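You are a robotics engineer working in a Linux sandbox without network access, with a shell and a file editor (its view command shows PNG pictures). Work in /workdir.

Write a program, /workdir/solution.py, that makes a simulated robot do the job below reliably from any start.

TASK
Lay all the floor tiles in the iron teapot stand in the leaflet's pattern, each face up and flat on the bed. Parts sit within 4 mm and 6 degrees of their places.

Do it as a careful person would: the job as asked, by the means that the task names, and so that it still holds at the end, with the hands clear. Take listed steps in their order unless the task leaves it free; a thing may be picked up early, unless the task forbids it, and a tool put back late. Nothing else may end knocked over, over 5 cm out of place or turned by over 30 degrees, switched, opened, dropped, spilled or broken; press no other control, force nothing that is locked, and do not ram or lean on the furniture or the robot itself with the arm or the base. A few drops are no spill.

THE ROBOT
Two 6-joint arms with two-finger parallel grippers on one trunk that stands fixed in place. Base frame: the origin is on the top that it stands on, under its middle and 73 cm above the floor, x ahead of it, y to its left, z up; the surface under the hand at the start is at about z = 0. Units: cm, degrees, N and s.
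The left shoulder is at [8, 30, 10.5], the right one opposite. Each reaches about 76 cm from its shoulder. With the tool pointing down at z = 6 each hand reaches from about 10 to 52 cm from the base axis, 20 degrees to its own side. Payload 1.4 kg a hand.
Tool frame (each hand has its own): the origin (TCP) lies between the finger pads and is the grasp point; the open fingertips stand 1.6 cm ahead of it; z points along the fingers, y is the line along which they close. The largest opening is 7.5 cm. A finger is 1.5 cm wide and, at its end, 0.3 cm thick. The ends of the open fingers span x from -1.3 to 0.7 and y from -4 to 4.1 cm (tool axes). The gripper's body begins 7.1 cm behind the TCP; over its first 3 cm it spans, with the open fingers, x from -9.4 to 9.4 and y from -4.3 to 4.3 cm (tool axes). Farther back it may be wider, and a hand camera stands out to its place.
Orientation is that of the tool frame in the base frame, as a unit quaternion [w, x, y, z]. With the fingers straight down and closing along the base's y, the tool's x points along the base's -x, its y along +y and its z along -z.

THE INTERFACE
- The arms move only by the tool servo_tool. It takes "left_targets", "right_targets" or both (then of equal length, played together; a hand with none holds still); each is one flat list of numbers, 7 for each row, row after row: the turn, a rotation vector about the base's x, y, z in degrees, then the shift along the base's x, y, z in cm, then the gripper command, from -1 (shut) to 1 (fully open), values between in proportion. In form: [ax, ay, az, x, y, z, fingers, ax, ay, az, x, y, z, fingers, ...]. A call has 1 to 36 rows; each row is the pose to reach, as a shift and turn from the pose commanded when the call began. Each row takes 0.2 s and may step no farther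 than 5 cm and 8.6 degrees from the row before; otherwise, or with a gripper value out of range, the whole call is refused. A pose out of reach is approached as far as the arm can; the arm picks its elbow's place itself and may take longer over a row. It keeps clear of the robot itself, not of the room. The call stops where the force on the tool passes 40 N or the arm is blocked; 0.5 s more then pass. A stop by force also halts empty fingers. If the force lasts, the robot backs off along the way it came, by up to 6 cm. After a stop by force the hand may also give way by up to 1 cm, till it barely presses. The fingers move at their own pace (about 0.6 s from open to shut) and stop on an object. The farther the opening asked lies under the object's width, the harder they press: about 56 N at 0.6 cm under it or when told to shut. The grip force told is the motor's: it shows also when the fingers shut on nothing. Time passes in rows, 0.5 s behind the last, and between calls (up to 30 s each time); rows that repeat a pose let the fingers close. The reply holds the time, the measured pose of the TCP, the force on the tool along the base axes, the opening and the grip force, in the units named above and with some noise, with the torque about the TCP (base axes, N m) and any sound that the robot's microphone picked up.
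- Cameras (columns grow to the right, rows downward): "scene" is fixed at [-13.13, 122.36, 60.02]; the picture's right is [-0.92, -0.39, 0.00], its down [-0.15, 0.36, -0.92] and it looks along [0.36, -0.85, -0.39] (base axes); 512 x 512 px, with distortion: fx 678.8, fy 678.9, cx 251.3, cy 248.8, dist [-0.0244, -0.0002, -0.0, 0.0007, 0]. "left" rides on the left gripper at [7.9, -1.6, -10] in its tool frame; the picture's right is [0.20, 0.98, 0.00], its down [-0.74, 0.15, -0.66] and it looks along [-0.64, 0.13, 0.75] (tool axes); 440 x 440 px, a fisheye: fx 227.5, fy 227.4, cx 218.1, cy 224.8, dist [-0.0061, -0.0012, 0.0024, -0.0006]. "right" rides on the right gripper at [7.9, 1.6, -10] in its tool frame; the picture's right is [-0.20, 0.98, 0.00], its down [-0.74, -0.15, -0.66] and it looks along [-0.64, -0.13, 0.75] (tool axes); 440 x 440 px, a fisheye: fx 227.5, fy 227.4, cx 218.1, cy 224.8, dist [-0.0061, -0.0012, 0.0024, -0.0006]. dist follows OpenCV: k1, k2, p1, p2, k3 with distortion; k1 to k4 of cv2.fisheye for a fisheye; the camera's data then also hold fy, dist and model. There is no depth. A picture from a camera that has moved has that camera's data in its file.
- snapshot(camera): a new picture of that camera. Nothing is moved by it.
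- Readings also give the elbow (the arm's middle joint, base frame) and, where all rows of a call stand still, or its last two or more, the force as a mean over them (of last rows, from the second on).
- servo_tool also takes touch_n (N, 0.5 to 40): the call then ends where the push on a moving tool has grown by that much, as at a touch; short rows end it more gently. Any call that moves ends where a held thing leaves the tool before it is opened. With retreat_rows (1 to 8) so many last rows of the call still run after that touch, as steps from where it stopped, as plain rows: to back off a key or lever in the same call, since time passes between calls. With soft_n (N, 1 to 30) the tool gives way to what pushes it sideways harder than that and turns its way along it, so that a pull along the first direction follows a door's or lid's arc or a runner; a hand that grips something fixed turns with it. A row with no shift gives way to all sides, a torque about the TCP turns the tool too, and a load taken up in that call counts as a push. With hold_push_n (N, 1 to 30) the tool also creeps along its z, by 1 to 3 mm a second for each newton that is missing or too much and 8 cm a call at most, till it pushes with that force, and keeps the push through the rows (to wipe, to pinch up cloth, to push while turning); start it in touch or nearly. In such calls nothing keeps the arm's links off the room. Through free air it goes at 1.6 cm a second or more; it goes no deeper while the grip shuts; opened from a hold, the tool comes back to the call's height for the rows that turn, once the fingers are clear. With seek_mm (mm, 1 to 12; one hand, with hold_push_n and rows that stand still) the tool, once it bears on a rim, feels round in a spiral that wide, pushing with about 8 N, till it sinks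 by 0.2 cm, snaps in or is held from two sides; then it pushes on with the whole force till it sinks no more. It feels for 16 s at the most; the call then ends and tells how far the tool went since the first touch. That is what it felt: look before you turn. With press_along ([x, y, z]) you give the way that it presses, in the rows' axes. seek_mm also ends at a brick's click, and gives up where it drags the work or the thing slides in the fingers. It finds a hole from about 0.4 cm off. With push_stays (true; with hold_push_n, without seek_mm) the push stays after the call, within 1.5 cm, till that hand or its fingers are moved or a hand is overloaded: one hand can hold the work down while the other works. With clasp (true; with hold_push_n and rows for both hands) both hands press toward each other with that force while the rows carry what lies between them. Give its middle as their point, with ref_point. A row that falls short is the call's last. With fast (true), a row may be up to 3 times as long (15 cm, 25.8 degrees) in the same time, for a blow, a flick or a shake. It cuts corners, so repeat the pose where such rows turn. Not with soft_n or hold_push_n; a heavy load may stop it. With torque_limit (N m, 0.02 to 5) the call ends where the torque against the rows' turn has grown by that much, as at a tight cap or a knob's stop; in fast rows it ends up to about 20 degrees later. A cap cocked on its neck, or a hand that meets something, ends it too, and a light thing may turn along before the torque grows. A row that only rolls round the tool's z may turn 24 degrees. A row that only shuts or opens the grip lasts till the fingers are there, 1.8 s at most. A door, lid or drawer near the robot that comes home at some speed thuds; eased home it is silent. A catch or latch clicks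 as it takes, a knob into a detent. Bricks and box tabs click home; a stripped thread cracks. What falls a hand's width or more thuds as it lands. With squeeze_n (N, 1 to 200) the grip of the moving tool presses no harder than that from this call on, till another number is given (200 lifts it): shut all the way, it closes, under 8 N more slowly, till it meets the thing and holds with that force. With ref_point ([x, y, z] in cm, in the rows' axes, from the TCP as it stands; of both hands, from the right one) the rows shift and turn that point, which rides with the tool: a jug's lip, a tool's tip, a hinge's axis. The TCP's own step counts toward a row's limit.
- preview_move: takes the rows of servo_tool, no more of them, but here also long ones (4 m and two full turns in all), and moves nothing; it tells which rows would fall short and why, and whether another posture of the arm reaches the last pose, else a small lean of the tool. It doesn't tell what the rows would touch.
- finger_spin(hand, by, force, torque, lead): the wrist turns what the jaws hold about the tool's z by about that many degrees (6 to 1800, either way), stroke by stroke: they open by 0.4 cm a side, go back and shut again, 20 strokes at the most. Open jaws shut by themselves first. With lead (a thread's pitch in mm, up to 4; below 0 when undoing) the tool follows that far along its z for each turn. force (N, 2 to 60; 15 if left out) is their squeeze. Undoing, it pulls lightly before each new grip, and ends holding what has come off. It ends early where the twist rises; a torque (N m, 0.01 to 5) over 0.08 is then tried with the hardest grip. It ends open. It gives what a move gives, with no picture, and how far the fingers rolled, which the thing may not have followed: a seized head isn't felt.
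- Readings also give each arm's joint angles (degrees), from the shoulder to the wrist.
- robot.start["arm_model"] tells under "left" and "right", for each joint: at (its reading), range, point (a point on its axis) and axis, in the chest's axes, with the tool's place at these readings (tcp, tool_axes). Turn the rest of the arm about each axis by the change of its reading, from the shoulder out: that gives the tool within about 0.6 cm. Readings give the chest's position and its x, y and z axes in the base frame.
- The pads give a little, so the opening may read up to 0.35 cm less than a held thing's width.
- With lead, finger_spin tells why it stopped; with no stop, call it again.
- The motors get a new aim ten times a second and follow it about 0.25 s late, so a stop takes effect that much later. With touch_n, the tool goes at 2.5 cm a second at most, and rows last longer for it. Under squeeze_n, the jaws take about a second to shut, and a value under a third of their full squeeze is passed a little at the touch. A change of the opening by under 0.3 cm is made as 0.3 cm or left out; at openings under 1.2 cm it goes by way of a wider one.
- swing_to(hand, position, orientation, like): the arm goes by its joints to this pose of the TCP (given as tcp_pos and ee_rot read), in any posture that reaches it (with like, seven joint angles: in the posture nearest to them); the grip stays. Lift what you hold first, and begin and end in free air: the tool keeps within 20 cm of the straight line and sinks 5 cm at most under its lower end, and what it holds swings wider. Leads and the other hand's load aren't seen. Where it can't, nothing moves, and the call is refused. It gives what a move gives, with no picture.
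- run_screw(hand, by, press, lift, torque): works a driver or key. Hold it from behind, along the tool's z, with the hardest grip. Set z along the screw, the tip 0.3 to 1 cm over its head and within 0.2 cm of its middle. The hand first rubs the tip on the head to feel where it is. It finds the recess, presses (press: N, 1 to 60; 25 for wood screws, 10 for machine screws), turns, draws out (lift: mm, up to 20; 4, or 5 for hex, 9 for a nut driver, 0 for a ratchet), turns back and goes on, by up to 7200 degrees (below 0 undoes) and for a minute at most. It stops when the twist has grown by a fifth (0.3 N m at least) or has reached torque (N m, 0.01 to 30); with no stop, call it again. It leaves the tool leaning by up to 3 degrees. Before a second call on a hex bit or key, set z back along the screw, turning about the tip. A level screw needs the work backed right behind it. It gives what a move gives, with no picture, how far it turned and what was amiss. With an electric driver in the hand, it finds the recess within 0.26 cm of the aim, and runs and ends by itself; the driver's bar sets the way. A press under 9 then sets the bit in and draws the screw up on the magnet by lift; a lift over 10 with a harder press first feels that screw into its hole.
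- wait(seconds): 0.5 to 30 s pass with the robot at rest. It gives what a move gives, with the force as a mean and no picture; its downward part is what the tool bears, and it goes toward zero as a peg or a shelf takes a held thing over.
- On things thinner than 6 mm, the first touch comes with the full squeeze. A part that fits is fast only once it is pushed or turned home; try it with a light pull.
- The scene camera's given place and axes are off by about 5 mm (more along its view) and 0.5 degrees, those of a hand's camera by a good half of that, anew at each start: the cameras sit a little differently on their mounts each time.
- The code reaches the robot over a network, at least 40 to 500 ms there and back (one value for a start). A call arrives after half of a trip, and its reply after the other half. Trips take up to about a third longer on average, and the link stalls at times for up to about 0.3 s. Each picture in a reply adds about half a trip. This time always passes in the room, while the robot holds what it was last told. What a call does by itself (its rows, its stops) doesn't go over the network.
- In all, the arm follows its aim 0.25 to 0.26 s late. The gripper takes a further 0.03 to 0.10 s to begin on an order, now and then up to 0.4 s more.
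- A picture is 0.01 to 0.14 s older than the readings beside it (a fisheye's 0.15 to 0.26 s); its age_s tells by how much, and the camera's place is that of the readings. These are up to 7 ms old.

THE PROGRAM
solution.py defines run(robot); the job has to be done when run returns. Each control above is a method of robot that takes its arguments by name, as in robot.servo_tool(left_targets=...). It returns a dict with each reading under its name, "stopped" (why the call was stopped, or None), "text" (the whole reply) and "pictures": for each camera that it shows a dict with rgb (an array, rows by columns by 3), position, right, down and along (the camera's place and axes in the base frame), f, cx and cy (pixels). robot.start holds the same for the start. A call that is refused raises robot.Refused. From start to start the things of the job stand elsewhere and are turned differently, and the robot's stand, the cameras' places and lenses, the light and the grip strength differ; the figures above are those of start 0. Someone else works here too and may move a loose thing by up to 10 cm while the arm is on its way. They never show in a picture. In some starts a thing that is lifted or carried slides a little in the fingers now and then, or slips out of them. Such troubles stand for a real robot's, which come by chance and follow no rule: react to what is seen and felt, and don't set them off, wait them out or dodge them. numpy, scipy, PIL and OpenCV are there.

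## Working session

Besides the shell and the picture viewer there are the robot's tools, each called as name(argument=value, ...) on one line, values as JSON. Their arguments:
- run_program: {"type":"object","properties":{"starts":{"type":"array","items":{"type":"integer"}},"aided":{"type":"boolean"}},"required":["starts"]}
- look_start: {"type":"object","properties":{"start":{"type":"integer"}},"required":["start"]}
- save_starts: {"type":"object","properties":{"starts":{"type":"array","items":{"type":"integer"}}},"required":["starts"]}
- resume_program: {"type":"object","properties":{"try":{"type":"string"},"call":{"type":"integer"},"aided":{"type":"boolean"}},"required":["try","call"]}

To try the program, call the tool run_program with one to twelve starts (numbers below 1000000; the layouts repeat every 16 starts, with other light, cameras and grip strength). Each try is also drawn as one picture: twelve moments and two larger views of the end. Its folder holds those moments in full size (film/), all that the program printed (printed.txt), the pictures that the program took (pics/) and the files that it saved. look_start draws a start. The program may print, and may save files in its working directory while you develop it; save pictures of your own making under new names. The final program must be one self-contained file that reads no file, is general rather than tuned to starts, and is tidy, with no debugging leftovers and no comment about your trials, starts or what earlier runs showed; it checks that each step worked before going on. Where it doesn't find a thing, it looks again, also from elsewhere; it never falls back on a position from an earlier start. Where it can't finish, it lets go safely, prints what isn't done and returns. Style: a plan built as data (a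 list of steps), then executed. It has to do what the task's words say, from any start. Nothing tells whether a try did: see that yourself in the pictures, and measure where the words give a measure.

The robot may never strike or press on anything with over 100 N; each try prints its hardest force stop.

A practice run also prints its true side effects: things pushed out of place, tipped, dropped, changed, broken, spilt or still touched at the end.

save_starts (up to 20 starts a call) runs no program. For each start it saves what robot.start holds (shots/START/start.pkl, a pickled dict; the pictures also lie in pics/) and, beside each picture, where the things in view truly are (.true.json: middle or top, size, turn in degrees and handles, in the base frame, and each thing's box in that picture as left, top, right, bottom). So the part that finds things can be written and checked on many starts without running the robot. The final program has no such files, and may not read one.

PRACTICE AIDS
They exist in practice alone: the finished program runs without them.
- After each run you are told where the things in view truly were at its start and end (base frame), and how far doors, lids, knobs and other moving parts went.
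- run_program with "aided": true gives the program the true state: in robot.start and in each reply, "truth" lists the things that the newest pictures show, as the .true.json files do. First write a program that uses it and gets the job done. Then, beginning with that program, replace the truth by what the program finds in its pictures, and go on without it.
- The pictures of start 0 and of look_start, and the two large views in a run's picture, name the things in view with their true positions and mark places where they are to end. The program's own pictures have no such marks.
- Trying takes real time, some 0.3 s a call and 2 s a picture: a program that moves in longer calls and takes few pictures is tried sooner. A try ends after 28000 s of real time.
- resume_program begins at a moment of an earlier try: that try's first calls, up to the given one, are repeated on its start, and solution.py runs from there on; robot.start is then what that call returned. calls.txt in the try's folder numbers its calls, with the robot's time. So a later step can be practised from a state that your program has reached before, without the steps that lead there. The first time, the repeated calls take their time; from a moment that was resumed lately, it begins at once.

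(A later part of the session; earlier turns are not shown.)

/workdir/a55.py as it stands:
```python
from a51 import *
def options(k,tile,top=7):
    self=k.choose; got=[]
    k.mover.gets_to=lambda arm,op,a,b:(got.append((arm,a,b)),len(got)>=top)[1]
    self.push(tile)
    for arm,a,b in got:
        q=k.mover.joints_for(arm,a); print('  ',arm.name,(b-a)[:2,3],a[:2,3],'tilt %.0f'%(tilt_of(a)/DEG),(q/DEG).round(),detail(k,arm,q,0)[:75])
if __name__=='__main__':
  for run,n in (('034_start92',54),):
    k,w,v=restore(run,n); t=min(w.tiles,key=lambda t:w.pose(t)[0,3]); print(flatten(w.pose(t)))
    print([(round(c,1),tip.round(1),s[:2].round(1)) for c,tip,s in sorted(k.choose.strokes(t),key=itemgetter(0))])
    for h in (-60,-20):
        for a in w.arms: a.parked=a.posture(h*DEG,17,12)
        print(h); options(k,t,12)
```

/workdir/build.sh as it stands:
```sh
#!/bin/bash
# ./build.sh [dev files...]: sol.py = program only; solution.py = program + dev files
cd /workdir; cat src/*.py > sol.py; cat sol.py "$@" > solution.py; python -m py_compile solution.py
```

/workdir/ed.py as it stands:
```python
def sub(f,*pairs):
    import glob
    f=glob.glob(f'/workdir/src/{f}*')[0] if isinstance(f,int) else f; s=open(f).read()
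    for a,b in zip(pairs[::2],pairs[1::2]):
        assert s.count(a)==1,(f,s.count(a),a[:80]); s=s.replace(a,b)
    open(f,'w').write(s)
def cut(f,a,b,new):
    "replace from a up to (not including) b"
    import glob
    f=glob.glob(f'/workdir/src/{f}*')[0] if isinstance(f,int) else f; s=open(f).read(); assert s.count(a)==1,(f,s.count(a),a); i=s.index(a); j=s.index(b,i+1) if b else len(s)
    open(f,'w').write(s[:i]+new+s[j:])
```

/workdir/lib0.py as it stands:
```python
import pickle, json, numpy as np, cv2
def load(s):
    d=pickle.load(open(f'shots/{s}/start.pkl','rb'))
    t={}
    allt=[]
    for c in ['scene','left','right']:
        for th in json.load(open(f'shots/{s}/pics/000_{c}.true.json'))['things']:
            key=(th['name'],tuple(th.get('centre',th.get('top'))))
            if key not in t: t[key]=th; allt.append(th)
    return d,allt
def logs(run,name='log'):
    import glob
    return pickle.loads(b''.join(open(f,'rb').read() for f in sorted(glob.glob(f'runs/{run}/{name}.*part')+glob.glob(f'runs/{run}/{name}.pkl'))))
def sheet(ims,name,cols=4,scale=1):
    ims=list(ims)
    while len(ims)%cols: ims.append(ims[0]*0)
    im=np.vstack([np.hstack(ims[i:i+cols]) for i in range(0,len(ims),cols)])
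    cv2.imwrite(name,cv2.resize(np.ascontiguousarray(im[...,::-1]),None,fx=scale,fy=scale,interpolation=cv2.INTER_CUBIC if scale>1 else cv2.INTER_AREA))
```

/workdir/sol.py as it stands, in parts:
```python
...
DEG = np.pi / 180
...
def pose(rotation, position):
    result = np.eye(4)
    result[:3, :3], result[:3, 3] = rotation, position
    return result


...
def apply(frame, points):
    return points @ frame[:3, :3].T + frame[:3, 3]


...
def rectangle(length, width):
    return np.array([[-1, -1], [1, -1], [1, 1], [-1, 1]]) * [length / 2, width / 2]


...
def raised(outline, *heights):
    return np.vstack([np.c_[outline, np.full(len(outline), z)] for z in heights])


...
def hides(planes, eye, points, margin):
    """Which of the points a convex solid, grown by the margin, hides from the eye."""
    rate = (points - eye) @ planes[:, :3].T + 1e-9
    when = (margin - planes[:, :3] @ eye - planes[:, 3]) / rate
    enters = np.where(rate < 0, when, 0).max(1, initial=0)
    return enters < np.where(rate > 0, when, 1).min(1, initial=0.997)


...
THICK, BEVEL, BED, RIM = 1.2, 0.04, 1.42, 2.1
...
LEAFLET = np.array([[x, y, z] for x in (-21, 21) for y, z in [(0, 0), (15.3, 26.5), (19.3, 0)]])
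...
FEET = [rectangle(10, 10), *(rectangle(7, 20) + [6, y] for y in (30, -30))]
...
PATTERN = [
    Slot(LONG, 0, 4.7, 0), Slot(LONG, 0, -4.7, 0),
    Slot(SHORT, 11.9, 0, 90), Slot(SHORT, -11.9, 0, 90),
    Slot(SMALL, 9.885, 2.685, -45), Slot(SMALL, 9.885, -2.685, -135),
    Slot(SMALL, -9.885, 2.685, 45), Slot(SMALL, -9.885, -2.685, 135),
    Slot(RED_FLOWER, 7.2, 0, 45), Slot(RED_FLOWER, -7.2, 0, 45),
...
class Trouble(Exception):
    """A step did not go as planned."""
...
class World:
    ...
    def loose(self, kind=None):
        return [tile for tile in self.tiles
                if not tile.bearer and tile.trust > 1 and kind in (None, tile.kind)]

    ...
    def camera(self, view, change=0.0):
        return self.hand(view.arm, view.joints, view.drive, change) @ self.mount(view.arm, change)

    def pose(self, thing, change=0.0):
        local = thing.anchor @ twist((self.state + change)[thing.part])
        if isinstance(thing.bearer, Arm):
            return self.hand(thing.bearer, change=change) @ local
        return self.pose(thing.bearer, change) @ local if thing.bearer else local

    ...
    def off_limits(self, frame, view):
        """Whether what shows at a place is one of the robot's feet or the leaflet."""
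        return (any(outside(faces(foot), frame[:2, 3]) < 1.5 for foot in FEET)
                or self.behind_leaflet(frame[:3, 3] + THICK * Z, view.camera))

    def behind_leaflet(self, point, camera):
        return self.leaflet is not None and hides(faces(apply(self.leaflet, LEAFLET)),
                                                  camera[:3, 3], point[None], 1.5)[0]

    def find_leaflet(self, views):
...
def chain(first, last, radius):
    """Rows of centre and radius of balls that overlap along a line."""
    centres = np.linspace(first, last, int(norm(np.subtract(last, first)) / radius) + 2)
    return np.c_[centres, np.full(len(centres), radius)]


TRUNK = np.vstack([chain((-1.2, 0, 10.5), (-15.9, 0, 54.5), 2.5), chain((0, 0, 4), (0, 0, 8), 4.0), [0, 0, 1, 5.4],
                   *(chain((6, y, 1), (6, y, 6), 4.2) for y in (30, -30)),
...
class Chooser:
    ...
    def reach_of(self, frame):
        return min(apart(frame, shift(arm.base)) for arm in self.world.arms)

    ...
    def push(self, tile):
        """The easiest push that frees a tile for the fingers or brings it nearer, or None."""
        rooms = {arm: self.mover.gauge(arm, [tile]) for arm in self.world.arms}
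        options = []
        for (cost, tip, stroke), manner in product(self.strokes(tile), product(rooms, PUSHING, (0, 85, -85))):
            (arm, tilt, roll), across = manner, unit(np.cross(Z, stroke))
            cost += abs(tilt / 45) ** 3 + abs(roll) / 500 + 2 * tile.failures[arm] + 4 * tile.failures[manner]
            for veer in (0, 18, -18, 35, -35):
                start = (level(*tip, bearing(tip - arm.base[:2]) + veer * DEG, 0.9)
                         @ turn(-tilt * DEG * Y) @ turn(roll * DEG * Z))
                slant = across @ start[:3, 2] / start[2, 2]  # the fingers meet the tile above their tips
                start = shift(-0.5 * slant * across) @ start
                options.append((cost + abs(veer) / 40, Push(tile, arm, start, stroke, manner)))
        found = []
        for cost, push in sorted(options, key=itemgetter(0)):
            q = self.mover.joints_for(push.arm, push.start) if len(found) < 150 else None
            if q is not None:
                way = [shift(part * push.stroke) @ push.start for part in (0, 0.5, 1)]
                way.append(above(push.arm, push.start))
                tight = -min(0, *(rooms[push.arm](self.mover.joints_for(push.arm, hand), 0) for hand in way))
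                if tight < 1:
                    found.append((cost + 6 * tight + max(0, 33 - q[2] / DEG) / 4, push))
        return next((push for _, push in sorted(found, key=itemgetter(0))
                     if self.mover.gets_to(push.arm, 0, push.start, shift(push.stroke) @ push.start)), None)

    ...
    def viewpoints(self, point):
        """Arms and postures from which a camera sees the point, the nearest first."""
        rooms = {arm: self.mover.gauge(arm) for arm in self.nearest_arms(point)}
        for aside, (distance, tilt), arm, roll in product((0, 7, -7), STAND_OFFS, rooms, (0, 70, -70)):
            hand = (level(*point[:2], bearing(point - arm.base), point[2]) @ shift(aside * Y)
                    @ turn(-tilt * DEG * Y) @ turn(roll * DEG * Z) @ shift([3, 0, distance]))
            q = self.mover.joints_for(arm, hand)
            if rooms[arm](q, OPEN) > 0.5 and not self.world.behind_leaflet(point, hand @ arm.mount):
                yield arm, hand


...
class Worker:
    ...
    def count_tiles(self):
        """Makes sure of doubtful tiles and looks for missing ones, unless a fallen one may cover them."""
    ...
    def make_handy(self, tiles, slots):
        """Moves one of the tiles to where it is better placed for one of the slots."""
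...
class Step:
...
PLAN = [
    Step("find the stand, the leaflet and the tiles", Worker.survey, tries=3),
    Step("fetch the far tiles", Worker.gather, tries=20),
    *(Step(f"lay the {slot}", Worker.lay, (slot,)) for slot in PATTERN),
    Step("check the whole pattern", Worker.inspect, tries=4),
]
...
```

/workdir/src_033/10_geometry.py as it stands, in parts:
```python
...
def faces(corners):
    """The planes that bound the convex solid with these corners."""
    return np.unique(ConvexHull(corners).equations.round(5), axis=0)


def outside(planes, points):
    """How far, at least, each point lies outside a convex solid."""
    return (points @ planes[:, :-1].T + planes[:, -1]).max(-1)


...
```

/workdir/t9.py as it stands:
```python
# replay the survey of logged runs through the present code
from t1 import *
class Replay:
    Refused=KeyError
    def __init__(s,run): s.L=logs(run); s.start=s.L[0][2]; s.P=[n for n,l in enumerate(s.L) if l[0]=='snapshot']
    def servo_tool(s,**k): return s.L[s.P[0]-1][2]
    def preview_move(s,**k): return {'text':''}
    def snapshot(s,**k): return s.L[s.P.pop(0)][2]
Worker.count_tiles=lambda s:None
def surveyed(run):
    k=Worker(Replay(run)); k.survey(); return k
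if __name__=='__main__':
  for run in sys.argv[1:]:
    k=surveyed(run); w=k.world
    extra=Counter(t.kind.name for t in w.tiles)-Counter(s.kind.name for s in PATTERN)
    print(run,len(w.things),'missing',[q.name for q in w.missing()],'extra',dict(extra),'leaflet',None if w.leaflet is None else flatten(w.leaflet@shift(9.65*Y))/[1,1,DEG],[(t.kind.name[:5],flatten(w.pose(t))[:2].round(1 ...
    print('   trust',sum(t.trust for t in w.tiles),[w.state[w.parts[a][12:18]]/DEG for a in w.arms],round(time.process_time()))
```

View /workdir/v/a.png

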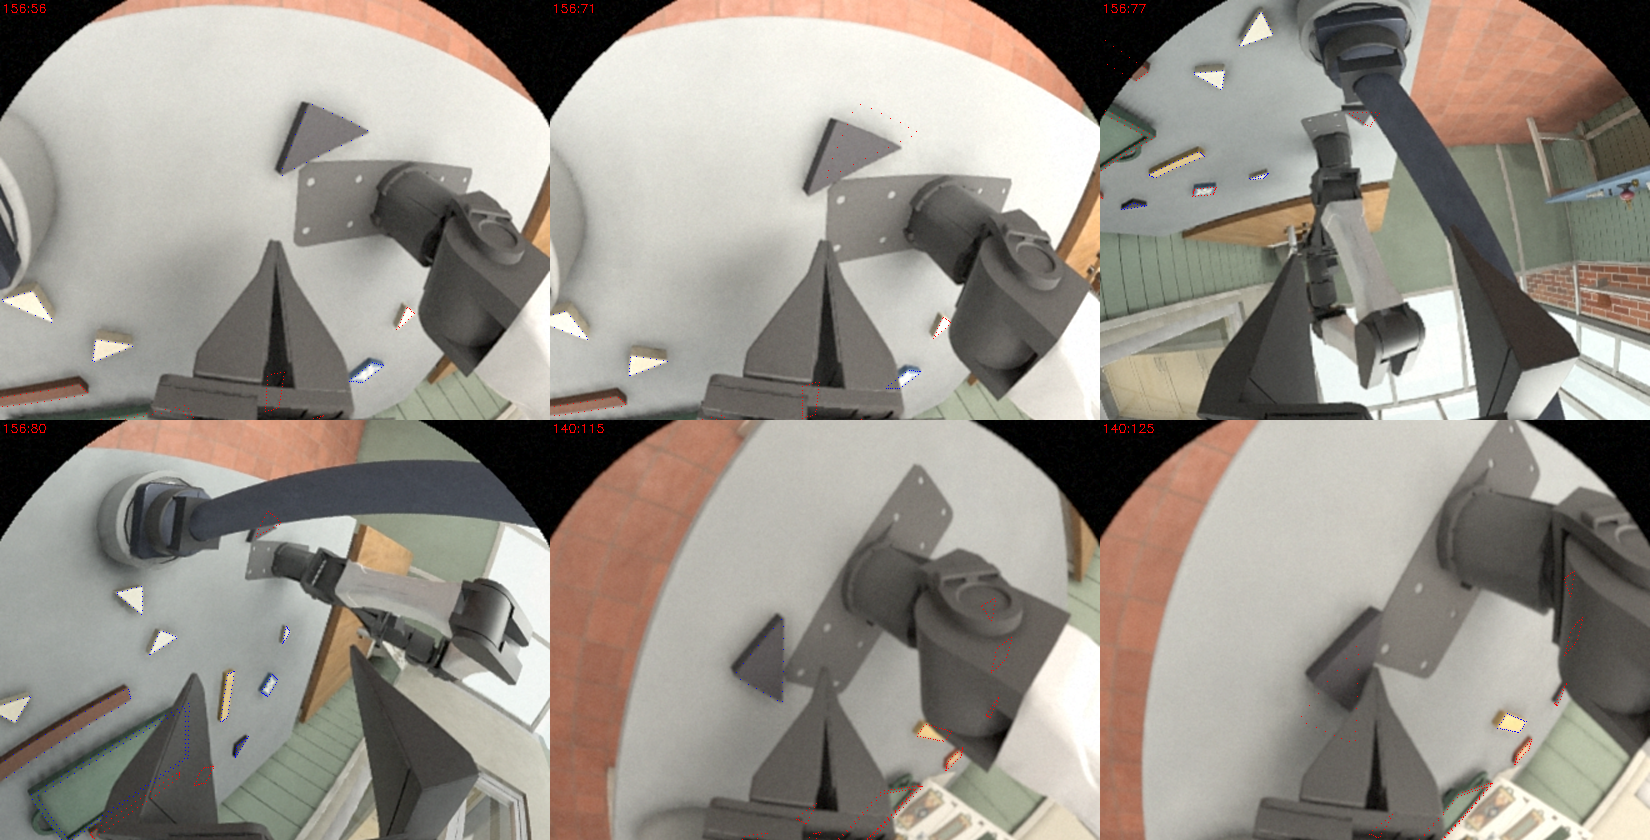

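```bash
cd /workdir && cat src/20_things.py; grep -n "def patches" -A48 src/40_vision.py; grep -n "^def " src/10_geometry.py
```

```text
# ------------------------------------------------------------------------------------ the things

THICK, BEVEL, BED, RIM = 1.2, 0.04, 1.42, 2.1
FLOORS = (0, THICK, BED, RIM, BED + THICK)  # the heights that things may rest at
STAND_OUTSIDE, STAND_INSIDE = rectangle(27.65, 13.25), rectangle(26.1, 11.7)
HANDLES, WITHIN_BORDERS = rectangle(32.9, 7.0), rectangle(21.7, 7.3)
TABLE, GREEN, WARM, LIGHT, DARK, BLUE, OTHER, BEIGE = range(8)  # what a pixel's colour looks like
BACK_TONE = (0.12, 0.22, 0.02)


class Edges:
    """Points along a thing's edges, with the normals of the two faces that meet there."""

    def __init__(self, lines):
        rows = [(a + at * unit(b - a), unit(b - a), first, second, weight, number)
                for number, (a, b, first, second, weight) in enumerate(lines)
                for at in np.linspace(0.25, norm(b - a) - 0.25, int(6 + 1.5 * norm(b - a)))]
        self.points, self.along, self.first, self.second, self.weight, self.line = map(
            np.array, zip(*rows))
        self.column = np.unique(self.points[:, :2].round(3), axis=0, return_inverse=True)[1].ravel()


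def wall_edges(outline, low, high, low_weight):
    for a, b, normal in sides(outline):
        yield np.r_[a, high], np.r_[b, high], Z, normal, 1.0
        yield np.r_[a, low], np.r_[b, low], normal, normal, low_weight


@dataclass(eq=False)
class Kind:
    """A kind of thing. Its tone is its brightness, warmth and greenness beside the table."""
    name: str
    outline: np.ndarray
    period: float
    colour: int
    tone: tuple
    height: float = THICK
    edges: Edges = None
    roof: tuple = (1, 1, 1)  # the share of its height at one end, in the middle and at the other end
    proper: "Kind" = None  # what an overturned tile is when it lies face up

    def __post_init__(self):
        outline, height = self.outline, self.height
        self.proper, self.radius = self.proper or self, norm(outline, axis=1).max()
        corners = self.roofed(raised(np.vstack([outline, outline * [0, 1]]), 0, height))
        self.corners, self.solid = corners[ConvexHull(corners).vertices], faces(corners)
        edges = self.edges = self.edges or Edges(wall_edges(outline, 0.05, height - 0.03, 0.5))
        edges.points, ahead = self.roofed(edges.points), self.roofed(edges.points + 0.01 * edges.along)
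        edges.along = unit(ahead - edges.points)
        self.inset = edges.points - 0.25 * edges.second if height == THICK else None
        self.border = edges.points[edges.weight == 1]
        self.ring = np.vstack([np.linspace([*a, 0], [*b, 0], int(norm(b - a)) + 3) + 1.5 * normal
                               for a, b, normal in sides(outline)])
        grid = np.mgrid[-1:1:12j, -1:1:12j].reshape(2, -1).T * outline.max(0)
        self.top = self.roofed(raised(grid[outside(faces(outline), grid) < -0.25], height))

    def roofed(self, points):
        share = np.interp(points[:, 0] / self.outline[:, 0].max(), [-1, 0, 1], self.roof)
        return np.c_[points[:, :2], share * points[:, 2]]

    def overturned(self):
        """The kinds that a tile makes when it lies on its face or stands on a side."""
        yield replace(self, name=f"{self.name} on its face", colour=BEIGE, tone=BACK_TONE, edges=None,
                      outline=self.outline - BEVEL * np.sign(self.outline))
        length, width = np.ptp(self.outline, axis=0)
        ways = [(length, width, (1, 1, 1))]
        if len(self.outline) == 3:
            ways = [(length, width, (0, 1, 0)), (length / 2 ** 0.5, width / 2 ** 0.5, (2, 1, 0))]
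        for foot, height, roof in ways:
            yield replace(self, name=f"{self.name} on its edge", outline=rectangle(foot, THICK),
                          period=2 * np.pi, height=height, edges=None, roof=roof)

    def lies_flat(self, frame, floor):
        return abs(apply(frame, raised(self.outline, 0))[:, 2] - floor).max() < 0.35

    def turned_like(self, frame, other):
        """Of the poses that look the same as the frame, the one nearest to the other."""
        yaw = flatten(inv(frame) @ other)[2]
        return frame @ level(0, 0, yaw - wrap(yaw, self.period))


STAND = Kind("stand", STAND_OUTSIDE, np.pi, GREEN, (-0.08, -0.02, 0.12), RIM,
             Edges([*wall_edges(STAND_OUTSIDE, 0.95, 2.06, 0.2),
                    *wall_edges(STAND_INSIDE[::-1], BED, 2.06, 0.2)]))
LONG = Kind("long border", rectangle(21.5, 2.1), np.pi, WARM, (-0.43, 0.49, -0.09))
SHORT = Kind("short border", rectangle(11.5, 2.1), np.pi, WARM, (0.17, 0.6, 0.12))
SMALL = Kind("small triangle", triangle(4.9), 2 * np.pi, LIGHT, (0.39, 0.16, 0.02))
LARGE = Kind("large triangle", triangle(6.9), 2 * np.pi, DARK, (-0.68, 0.0, -0.04))
RED_FLOWER = Kind("red flower", rectangle(4.98, 4.98), np.pi / 2, WARM, (-0.12, 0.78, -0.06))
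BLUE_FLOWER = Kind("blue flower", rectangle(4.98, 4.98), np.pi / 2, BLUE, (0.05, -0.25, 0.0))
BORDERS = (LONG, SHORT)
TILES = (*BORDERS, SMALL, RED_FLOWER, LARGE, BLUE_FLOWER)
RIM_PARTS = [np.array([a, b, d, c])
             for (a, b, _), (c, d, _) in zip(sides(STAND_OUTSIDE), sides(STAND_INSIDE))]
RIM_SOLIDS = [faces(raised(part, 0.95, 2.0)) for part in RIM_PARTS]
# The stand as seen from above: outlines with their heights.
RELIEF = [(STAND_OUTSIDE, BED), *((part, RIM) for part in RIM_PARTS),
          *((rectangle(2.7, 7.0) + [x, 0], RIM) for x in (-15.1, 15.1))]
STAND_SOLIDS = [faces(raised(outline, 0, top)) for outline, top in RELIEF]

# The leaflet leans back from its front edge, which is its x axis. The wall is behind its foot.
LEAFLET = np.array([[x, y, z] for x in (-21, 21) for y, z in [(0, 0), (15.3, 26.5), (19.3, 0)]])
LEAFLET_PICTURES = np.array(list(product((-13.2, 0, 13.3), (0.16, 0.44, 0.73))))

# Where the robot stands on the table.
FEET = [rectangle(10, 10), *(rectangle(7, 20) + [6, y] for y in (30, -30))]

# Tiles are set this far outward of their places, to leave room for those that follow.
LEEWAY = {LONG: (0, 0.04), SHORT: (0.04, 0), SMALL: (0.11, 0.09), RED_FLOWER: (0.11, 0),
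          LARGE: (0.07, 0.1), BLUE_FLOWER: (0, 0)}


@dataclass(eq=False)
class Slot:
    """A tile's place in the stand."""
    kind: Kind
    x: float
    y: float
    degrees: float

    def __post_init__(self):
        self.pose = level(self.x, self.y, self.degrees * DEG, BED)
        self.aim = shift([*np.sign([self.x, self.y]) * LEEWAY[self.kind], 0]) @ self.pose
        self.mouth = RIM if self.kind in BORDERS else BED + THICK  # the top of its surround

    def __str__(self):
        return f"{self.kind.name} at ({self.x}, {self.y})"


# The pattern as the leaflet shows it, in the order of its steps and in the stand's frame.
PATTERN = [
    Slot(LONG, 0, 4.7, 0), Slot(LONG, 0, -4.7, 0),
    Slot(SHORT, 11.9, 0, 90), Slot(SHORT, -11.9, 0, 90),
    Slot(SMALL, 9.885, 2.685, -45), Slot(SMALL, 9.885, -2.685, -135),
    Slot(SMALL, -9.885, 2.685, 45), Slot(SMALL, -9.885, -2.685, 135),
    Slot(RED_FLOWER, 7.2, 0, 45), Slot(RED_FLOWER, -7.2, 0, 45),
    Slot(LARGE, 3.6, 1.82, 180), Slot(LARGE, 3.6, -1.82, 0),
    Slot(LARGE, -3.6, 1.82, 180), Slot(LARGE, -3.6, -1.82, 0),
    Slot(BLUE_FLOWER, 0, 0, 45),
]
NEEDED = Counter(slot.kind for slot in PATTERN)

219:    def patches(self, kind, part, least):
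220-        """The patches in a part of the picture that have a kind's colour and roughly its size."""
221-        down = np.maximum(-self.lens.rays @ self.camera[2, :3], 0.01)
222-        areas = ((self.camera[2, 3] - THICK) / self.lens.focal[0]) ** 2 / down ** 3
223-        near = (self.camera[2, 3] / down < 85) & (down > 0.33)
224-        labels, count = ndimage.label(ndimage.binary_opening((self.colours == kind.colour) & near & (part > 0)))
225-        sizes = ndimage.sum(areas, labels, np.arange(count) + 1) / ConvexHull(kind.outline).volume
226-        return [labels == n + 1 for n in np.flatnonzero((least < sizes) & (sizes < 5))]
227-
228-    def match(self, kind, votes):
229-        """The pose on the table in which a thing of this kind covers the pixels that vote for it most."""
230-        eye, height = self.camera[:3, 3], kind.height
231-        rays = self.lens.rays[votes == 1] @ self.camera[:3, :3].T
232-        middle = eye[:2] + np.median(rays[:, :2] / rays[:, 2:], axis=0) * (height - eye[2])
233-        cell = kind.radius / 24
234-        grid = middle + cell * np.mgrid[-64:65, -64:65].T
235-        votes = sample(np.float32(votes),
236-                       self.pixels(np.dstack([grid, np.full((129, 129), height)])), cv2.INTER_LINEAR)
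237-        foot = (eye[:2] - middle) * height / eye[2] / cell
238-        found = []
239-        for yaw in np.linspace(0, kind.period, 36, endpoint=False):
240-            face, whole = np.zeros((2, 89, 89), np.float32)
241-            for outline in (kind.outline, HANDLES) if kind is STAND else (kind.outline,):
242-                top = outline @ level(0, 0, yaw)[:2, :2].T / cell + 44
243-                paint(face, top, 1)
244-                paint(whole, np.vstack([top, top + foot]), 1)
245-            scores = (cv2.matchTemplate(votes.clip(0), whole + 0.3 * face, cv2.TM_CCORR)
246-                      + cv2.matchTemplate(votes.clip(None, 0), face + 0.3 * whole, cv2.TM_CCORR))
247-            _, score, _, (column, row) = cv2.minMaxLoc(scores)
248-            found.append((score, *grid[row + 44, column + 44], yaw))
249-        return level(*max(found)[1:])
250-
251-
252-def nearest_peaks(steps, change, favour, width):
253-    """For each row, the place, height and favour of a strong peak near its middle."""
254-    inner, rows = change[:, 1:-1], np.arange(len(change))
255-    peaks = (inner >= change[:, :-2]) & (inner > change[:, 2:]) & (inner > 3)
256-    merit = change / (change + 10) * favour * np.exp(-0.5 * (steps / width) ** 2)
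257-    best = (peaks * merit[:, 1:-1]).argmax(1)
258-    before, peak, after = (change[rows, best + n] * peaks[rows, best] for n in range(3))
259-    place = steps[best + 1] + 0.25 * (after - before) / (2 * peak - before - after + 1e-6)
260-    return place, peak, favour[rows, best + 1]
261-
31:def pose(rotation, position):
37:def shift(vector):
41:def turn(vector):
45:def twist(six):
50:def untwist(frame):
54:def between(start, end, pace, swing):
61:def level(x, y, yaw, z=0.0):
65:def flatten(frame):
71:def tilt_of(frame):
75:def apply(frame, points):
79:def unit(vectors):
83:def wrap(angle, period=2 * np.pi):
87:def bearing(vector):
91:def apart(a, b):
96:def is_near(a, b, distance, degrees):
100:def slope(function, size, step=1e-4):
106:def rectangle(length, width):
110:def triangle(base):
114:def raised(outline, *heights):
118:def placed(outline, frame):
123:def sides(outline):
129:def faces(corners):
134:def outside(planes, points):
139:def gap(first, second):
147:def hides(planes, eye, points, margin):
```

```bash
cd /workdir && python3 - <<'E'
from ed import *
sub(40,'''        down = np.maximum(-self.lens.rays @ self.camera[2, :3], 0.01)
        areas = ((self.camera[2, 3] - THICK) / self.lens.focal[0]) ** 2 / down ** 3
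        near = (self.camera[2, 3] / down < 85) & (down > 0.33)
        labels, count = ndimage.label(ndimage.binary_opening((self.colours == kind.colour) & near & (part > 0)))
''','''        eye, rays = self.camera[:3, 3], self.lens.rays @ self.camera[:3, :3].T
        down = np.maximum(-rays[..., 2], 0.01)
        areas = ((eye[2] - THICK) / self.lens.focal[0]) ** 2 / down ** 3
        right = (self.colours == kind.colour) & (part > 0) & (eye[2] / down < 85) & (down > 0.33)
        ground = eye[:2] + rays[right, :2] * eye[2] / down[right, None]
        right[right] = np.min([outside(faces(foot), ground) for foot in FEET], axis=0) > 0.1
        labels, count = ndimage.label(ndimage.binary_opening(right))
''')
E
sed -n 125,153p src/10_geometry.py; grep -n "patches" src/*.py; ./build.sh; python3 ov.py 034/156:56,71,77,80 034/140:115,125
```

```text
    for a, b in zip(outline, np.roll(outline, -1, 0)):
        yield a, b, np.cross(unit(np.r_[b - a, 0]), Z)


def faces(corners):
    """The planes that bound the convex solid with these corners."""
    return np.unique(ConvexHull(corners).equations.round(5), axis=0)


def outside(planes, points):
    """How far, at least, each point lies outside a convex solid."""
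    return (points @ planes[:, :-1].T + planes[:, -1]).max(-1)


def gap(first, second):
    """How far, at least, two convex outlines are apart; below zero where they overlap."""
    def beyond(a, b):
        normals = unit(np.roll(a, -1, 0) - a) @ [[0, -1], [1, 0]]
        return ((b @ normals.T).min(0) - (a * normals).sum(1)).max()
    return max(beyond(first, second), beyond(second, first))


def hides(planes, eye, points, margin):
    """Which of the points a convex solid, grown by the margin, hides from the eye."""
    rate = (points - eye) @ planes[:, :3].T + 1e-9
    when = (margin - planes[:, :3] @ eye - planes[:, 3]) / rate
    enters = np.where(rate < 0, when, 0).max(1, initial=0)
    return enters < np.where(rate > 0, when, 1).min(1, initial=0.997)

src/40_vision.py:102:        patches, count = ndimage.label(calm)
src/40_vision.py:103:        wide = [patches == n for n in range(1, count + 1) if areas[patches == n].sum() > 50]
src/40_vision.py:219:    def patches(self, kind, part, least):
src/40_vision.py:220:        """The patches in a part of the picture that have a kind's colour and roughly its size."""
src/50_world.py:353:            for patch in view.patches(kind, rest, 0.1 if kind is STAND else 0.35):
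```

View /workdir/v/a.png

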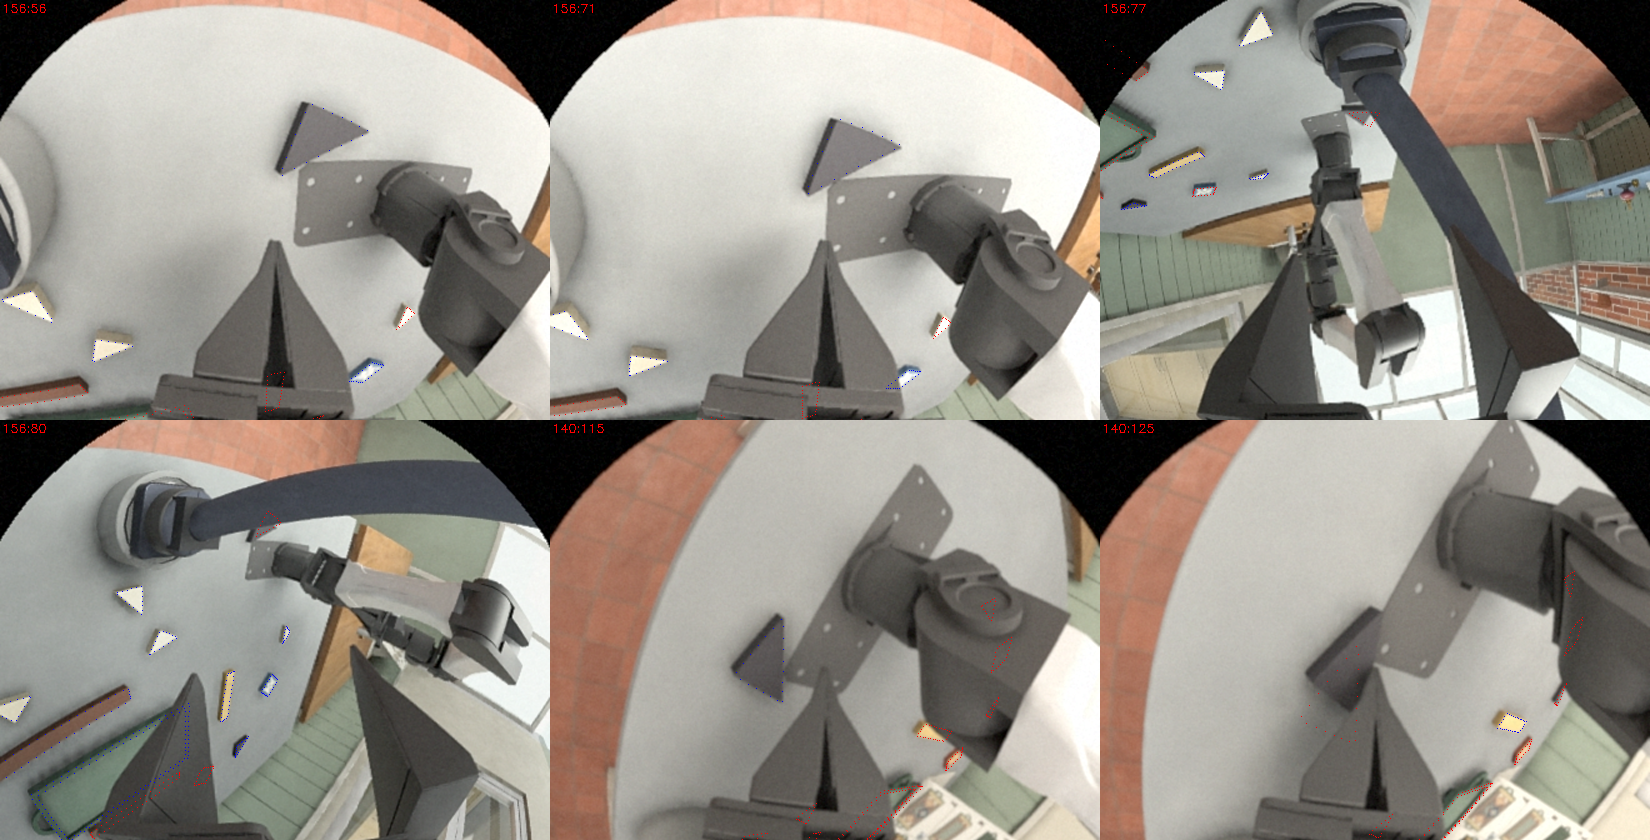

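```bash
cd /workdir && python3 - <<'E'
from ed import *
sub(20,'''# Where the robot stands on the table.
FEET = [rectangle(10, 10), *(rectangle(7, 20) + [6, y] for y in (30, -30))]
''','''# Where the robot stands on the table, and the ends of the pole between its arms.
FEET = [rectangle(10, 10), *(rectangle(6.6, 19.6) + [6, y] for y in (30, -30))]
POLE = np.array([(-1.2, 0, 10.5), (-15.9, 0, 54.5)])
POLE_SOLID = faces(np.vstack([end + raised(rectangle(4, 4), 0) for end in POLE]))
''')
sub(40,'for foot in FEET], axis=0) > 0.1','for foot in FEET], axis=0) > 0.3')
sub(50,'''        """Whether what shows at a place is one of the robot's feet or the leaflet."""
        return (any(outside(faces(foot), frame[:2, 3]) < 1.5 for foot in FEET)
                or self.behind_leaflet(frame[:3, 3] + THICK * Z, view.camera))

    def behind_leaflet(self, point, camera):
        return self.leaflet is not None and hides(faces(apply(self.leaflet, LEAFLET)),
                                                  camera[:3, 3], point[None], 1.5)[0]
''','''        """Whether what shows at a place is part of the robot or the leaflet."""
        return (any(outside(faces(foot), frame[:2, 3]) < 1.2 for foot in FEET)
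                or self.is_hidden(frame[:3, 3] + THICK * Z, view.camera))

    def is_hidden(self, point, camera):
        leaflet = [] if self.leaflet is None else [faces(apply(self.leaflet, LEAFLET))]
        return any(hides(solid, camera[:3, 3], point[None], 1.5)[0] for solid in (POLE_SOLID, *leaflet))
''')
sub(60,'chain((-1.2, 0, 10.5), (-15.9, 0, 54.5), 2.5)','chain(*POLE, 2.5)')
sub(70,'self.world.behind_leaflet(','self.world.is_hidden(',
'''                if tight < 1:
                    found.append((cost + 6 * tight + max(0, 33 - q[2] / DEG) / 4, push))''','''                strain = max(0, 33 - q[2] / DEG) / 4 + max(0, q[0] / DEG - 100) / 3
                if tight < 1:
                    found.append((cost + 6 * tight + strain, push))''')
E
grep -n behind_leaflet src/* *.py | grep -v "^sol"; ./build.sh; python3 a55.py | cut -c1-170
```

```text
[ 0.28 20.55  2.03]
[(np.float64(29.4), array([-0.7, 24.5]), array([ 1.9, -4.6])), (np.float64(30.1), array([ 0.8, 25.7]), array([-0., -5.])), (np.float64(30.2), array([-0.3, 25.6]), array([
-60
   right [ 1.91 -4.62] [-1.08 23.38] tilt 20 [102.  44.  68.  49.  89. -80.]  trunk 0.4 L1-[-7.  0. 29.] other 2.1 L2-[ 4. 27. 24.] cam 26.1 wrist 29.7 
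   right [ 1.91 -4.62] [-0.75 24.49] tilt 45 [ 97.  29. 106.   1.  75. -97.]  trunk 0.5 tip-[ 6. 23.  1.] other 4.3 L2-[ 4. 27. 24.] cam 35.2 wrist 23.4
   right [ 1.91 -4.62] [-1.14 23.35] tilt 35 [ 98.  31.  97.  19.  78. -99.]  trunk 1.2 tip-[ 6. 23.  1.] other 2.9 L2-[ 4. 27. 24.] cam 34.0 wrist 24.6
   right [ 1.91 -4.62] [-1.15 23.35] tilt 45 [ 97.  27. 110.  -0.  76. -97.]  trunk 0.3 L1-[-4.  0. 20.] other 5.1 L6-[ 6. 30. 14.] cam 35.0 wrist 22.3 
   right [ 1.91 -4.62] [-0.88 23.47] tilt 45 [ 95.  28. 109.   0. 100.  97.]  trunk 0.2 tip-[ 6. 23.  1.] other 4.8 L2-[ 4. 27. 24.] cam 35.3 wrist 22.4
   right [ 1.91 -4.62] [-0.64 24.54] tilt 20 [102.  53.  50.  59.  96. -62.]  trunk -0.2 L1-[-7.  0. 29.] other 2.7 L1-[ 3. 24. 31.] cam 19.9 wrist 32.6
   right [ 1.91 -4.62] [-0.38 24.65] tilt 45 [102.  39.  82.  24. 116.  32.]  trunk -0.1 L1-[-7.  0. 27.] other 2.5 L2-[ 4. 27. 24.] cam 30.1 wrist 29.0
   right [ 1.91 -4.62] [-0.76 24.49] tilt 52 [ 96.  29. 114. -13.  74. -96.]  trunk 0.2 L1-[-3.  0. 15.] other 5.4 L6-[ 7. 32. 10.] cam 35.5 wrist 22.1 
   right [ 1.91 -4.62] [-0.75 24.49] tilt 35 [ 97.  33.  94.  20.  78. -99.]  trunk 0.7 tip-[ 6. 23.  1.] other 1.8 L2-[ 4. 27. 24.] cam 34.0 wrist 25.6
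   right [ 1.91 -4.62] [-0.95 23.43] tilt 35 [94. 31. 97. 19. 97. 98.]  trunk 0.2 tip-[ 6. 23.  1.] other 1.6 L2-[ 4. 27. 24.] cam 34.6 wrist 24.6
   right [ 1.91 -4.62] [-0.65 24.53] tilt 35 [101.  35.  90.  21.  91. -80.]  trunk -0.2 L1-[-7.  0. 27.] other 3.4 L2-[ 4. 27. 24.] cam 30.7 wrist 26.8
   right [ 1.91 -4.62] [-0.48 24.6 ] tilt 45 [ 95.  30. 106.   2. 100.  97.]  trunk -0.5 tip-[ 6. 23.  1.] other 3.8 L2-[ 4. 27. 24.] cam 35.5 wrist 23.
-20
   right [ 1.91 -4.62] [-0.75 24.49] tilt 35 [ 97.  33.  94.  20.  78. -99.]  trunk 0.7 tip-[ 6. 23.  1.] other 1.5 L6-[ 8. 31. 10.] cam 34.0 wrist 25.6
   right [ 1.91 -4.62] [-0.75 24.49] tilt 45 [ 97.  29. 106.   1.  75. -97.]  trunk 0.5 tip-[ 6. 23.  1.] other 3.1 L6-[ 8. 31. 10.] cam 35.2 wrist 23.4
   right [ 1.91 -4.62] [-1.14 23.35] tilt 35 [ 98.  31.  97.  19.  78. -99.]  trunk 1.2 tip-[ 6. 23.  1.] other 2.5 L6-[ 8. 31. 10.] cam 34.0 wrist 24.6
   right [ 1.91 -4.62] [-0.95 23.43] tilt 35 [94. 31. 97. 19. 97. 98.]  trunk 0.2 tip-[ 6. 23.  1.] other 3.1 L2-[ 4. 29. 21.] cam 34.6 wrist 24.6
   right [ 1.91 -4.62] [-1.15 23.35] tilt 45 [ 97.  27. 110.  -0.  76. -97.]  trunk 0.3 L1-[-4.  0. 20.] other 4.1 L6-[ 8. 31. 10.] cam 35.0 wrist 22.3 
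   right [ 1.91 -4.62] [-0.88 23.47] tilt 45 [ 95.  28. 109.   0. 100.  97.]  trunk 0.2 tip-[ 6. 23.  1.] other 6.2 L2-[ 4. 29. 21.] cam 35.3 wrist 22.4
   right [ 1.91 -4.62] [-1.15 23.35] tilt 45 [ 93.  33.  94.  12.  72. -16.]  trunk 0.7 tip-[ 6. 23.  1.] other 1.5 L2-[ 2. 29. 24.] cam 28.1 wrist 26.5
   right [ 1.91 -4.62] [-0.38 24.65] tilt 45 [102.  39.  82.  24. 116.  32.]  trunk -0.1 L1-[-7.  0. 27.] other 2.5 L2-[ 2. 29. 24.] cam 30.1 wrist 29.0
   right [ 1.91 -4.62] [-0.76 24.49] tilt 52 [ 96.  29. 114. -13.  74. -96.]  trunk 0.2 L1-[-3.  0. 15.] other 4.2 L6-[ 8. 31. 10.] cam 35.5 wrist 22.1 
   right [ 1.91 -4.62] [-1.08 23.38] tilt 20 [102.  44.  68.  49.  89. -80.]  trunk 0.4 L1-[-7.  0. 29.] other 1.7 L2-[ 2. 29. 24.] cam 26.1 wrist 29.7 
   right [ 1.91 -4.62] [-0.65 24.53] tilt 35 [101.  35.  90.  21.  91. -80.]  trunk -0.2 L1-[-7.  0. 27.] other 3.9 L2-[ 2. 29. 24.] cam 30.7 wrist 26.8
   right [ 1.91 -4.62] [-0.55 24.57] tilt 35 [94. 33. 93. 21. 97. 98.]  trunk -0.4 tip-[ 6. 23.  1.] other 2.0 L2-[ 4. 29. 21.] cam 34.5 wrist 25.
```

```bash
cd /workdir && cat > dev_near.py <<'E'
def _near(s):
    w,c=s.world,s.choose
    for _ in range(12):
        T=sorted((t for t in w.loose() if w.pose(t)[0,3]<14 and c.reach_of(w.pose(t))<20),key=lambda t:c.reach_of(w.pose(t)))
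        if not T: return
        s.make_handy(T[:1],[q for q in PATTERN if q.kind is T[0].kind][-1:])
        s.count_tiles()
    raise Trouble('loop')
PLAN[1:]=[Step('near',_near)]
E
./build.sh dev_log.py dev_run.py dev_near.py && time python3 t9.py 034_start156 033_start210 2>&1 | cut -c1-300
```

```text
034_start156 16 missing [] extra {} leaflet [ 58.66 -12.5  -88.  ] []
   trust 104 [array([-0.54,  0.47,  0.52, -0.93,  1.29,  0.1 ]), array([ 1.03,  0.66,  0.12, -2.56,  1.14,  0.4 ])] 177
033_start210 16 missing ['blue flower'] extra {'small triangle': 1} leaflet [  62.4    -1.27 -129.43] [('small', [16.1, 1.3], 7), ('small', [16.5, -21.6], 5), ('small', [58.6, 36.8], 5), ('small', [69.6, 36.0], 4), ('small', [78.2, 23.2], 2), ('long ', [54.3, 14.8], 2)]
   trust 87 [array([ 0.46,  0.09,  0.51,  1.57, -0.66,  1.06]), array([-0.03,  0.  ,  0.77,  2.99,  2.05,  1.22])] 328
real	5m40.039s
user	5m26.013s
sys	0m2.369s
```

```bash
cd /workdir && cat t9.py; head -3 t1.py; grep learn runs/033_start210/trace.txt | cut -c1-900; cat runs/034_start156/printed.txt | tail -3; cat runs/033_start210/printed.txt | tail -2; uptime; ps aux --sort=-%cpu | head -5
```

```text
# replay the survey of logged runs through the present code
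from t1 import *
class Replay:
    Refused=KeyError
    def __init__(s,run): s.L=logs(run); s.start=s.L[0][2]; s.P=[n for n,l in enumerate(s.L) if l[0]=='snapshot']
    def servo_tool(s,**k): return s.L[s.P[0]-1][2]
    def preview_move(s,**k): return {'text':''}
    def snapshot(s,**k): return s.L[s.P.pop(0)][2]
Worker.count_tiles=lambda s:None
def surveyed(run):
    k=Worker(Replay(run)); k.survey(); return k
if __name__=='__main__':
  for run in sys.argv[1:]:
    k=surveyed(run); w=k.world
    extra=Counter(t.kind.name for t in w.tiles)-Counter(s.kind.name for s in PATTERN)
    print(run,len(w.things),'missing',[q.name for q in w.missing()],'extra',dict(extra),'leaflet',None if w.leaflet is None else flatten(w.leaflet@shift(9.65*Y))/[1,1,DEG],[(t.kind.name[:5],flatten(w.pose(t))[:2].round(1).tolist(),t.trust) for t in w.tiles if t.trust<3 or t.kind.name in extra])
    print('   trust',sum(t.trust for t in w.tiles),[w.state[w.parts[a][12:18]]/DEG for a in w.arms],round(time.process_time()))
import os; os.environ['OMP_NUM_THREADS']='1'; os.environ['OPENBLAS_NUM_THREADS']='1'
from sol import *
from lib0 import *
  48   learn 16 leaflet True stand [41.   16.75 45.59]20; large triangle [33.37 46.68 14.19]7; long border [31.17 22.05 43.58]10; large triangle [ 17.4   25.4  146.89]5; short border [ 27.3  -22.    23.28]11; small triangle [  16.1     1.31 -150.53]7; red flower [21.4  -5.39 27.53]9; large triangle [48.98 59.58 15.81]7; large triangle [-0.97 15.04 71.82]3; small triangle [ 16.53 -21.55  27.81]5; short border [ 43.49  39.85 136.81]6; small triangle [ 58.59  36.84 122.81]5; small triangle [ 70.07  36.17 -18.13]4; red flower [76.86 41.34 26.98]4; small triangle [78.24 23.23 -8.98]2; long border [54.28 14.83 44.78]2
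real 1352 cpu 275
649 lay the small triangle at (-9.885, 2.685): a small triangle isn't to be seen where it lay
real 3711 cpu 571
 04:47:41 up  8:17,  0 users,  load average: 1.07, 1.02, 1.07
USER       PID %CPU %MEM    VSZ   RSS TTY      STAT START   TIME COMMAND
root       443  1.2  0.0      0     0 ?        I    Jan03   6:02 [kdamond.0]
root         1  0.8  0.3  66676 13920 ?        S<Ll Jan03   4:17 /process_api --firecracker-init --addr 0.0.0.0:2024 --max-ws-buffer-size 32768 --block-local-connections --log-vsock-port 5002 --control-vsock-port 5001 --listen-vsock-port 2024 --tcp-readiness-only --auth-required
root        43  0.0  0.0      0     0 ?        SN   Jan03   0:06 [khugepaged]
```

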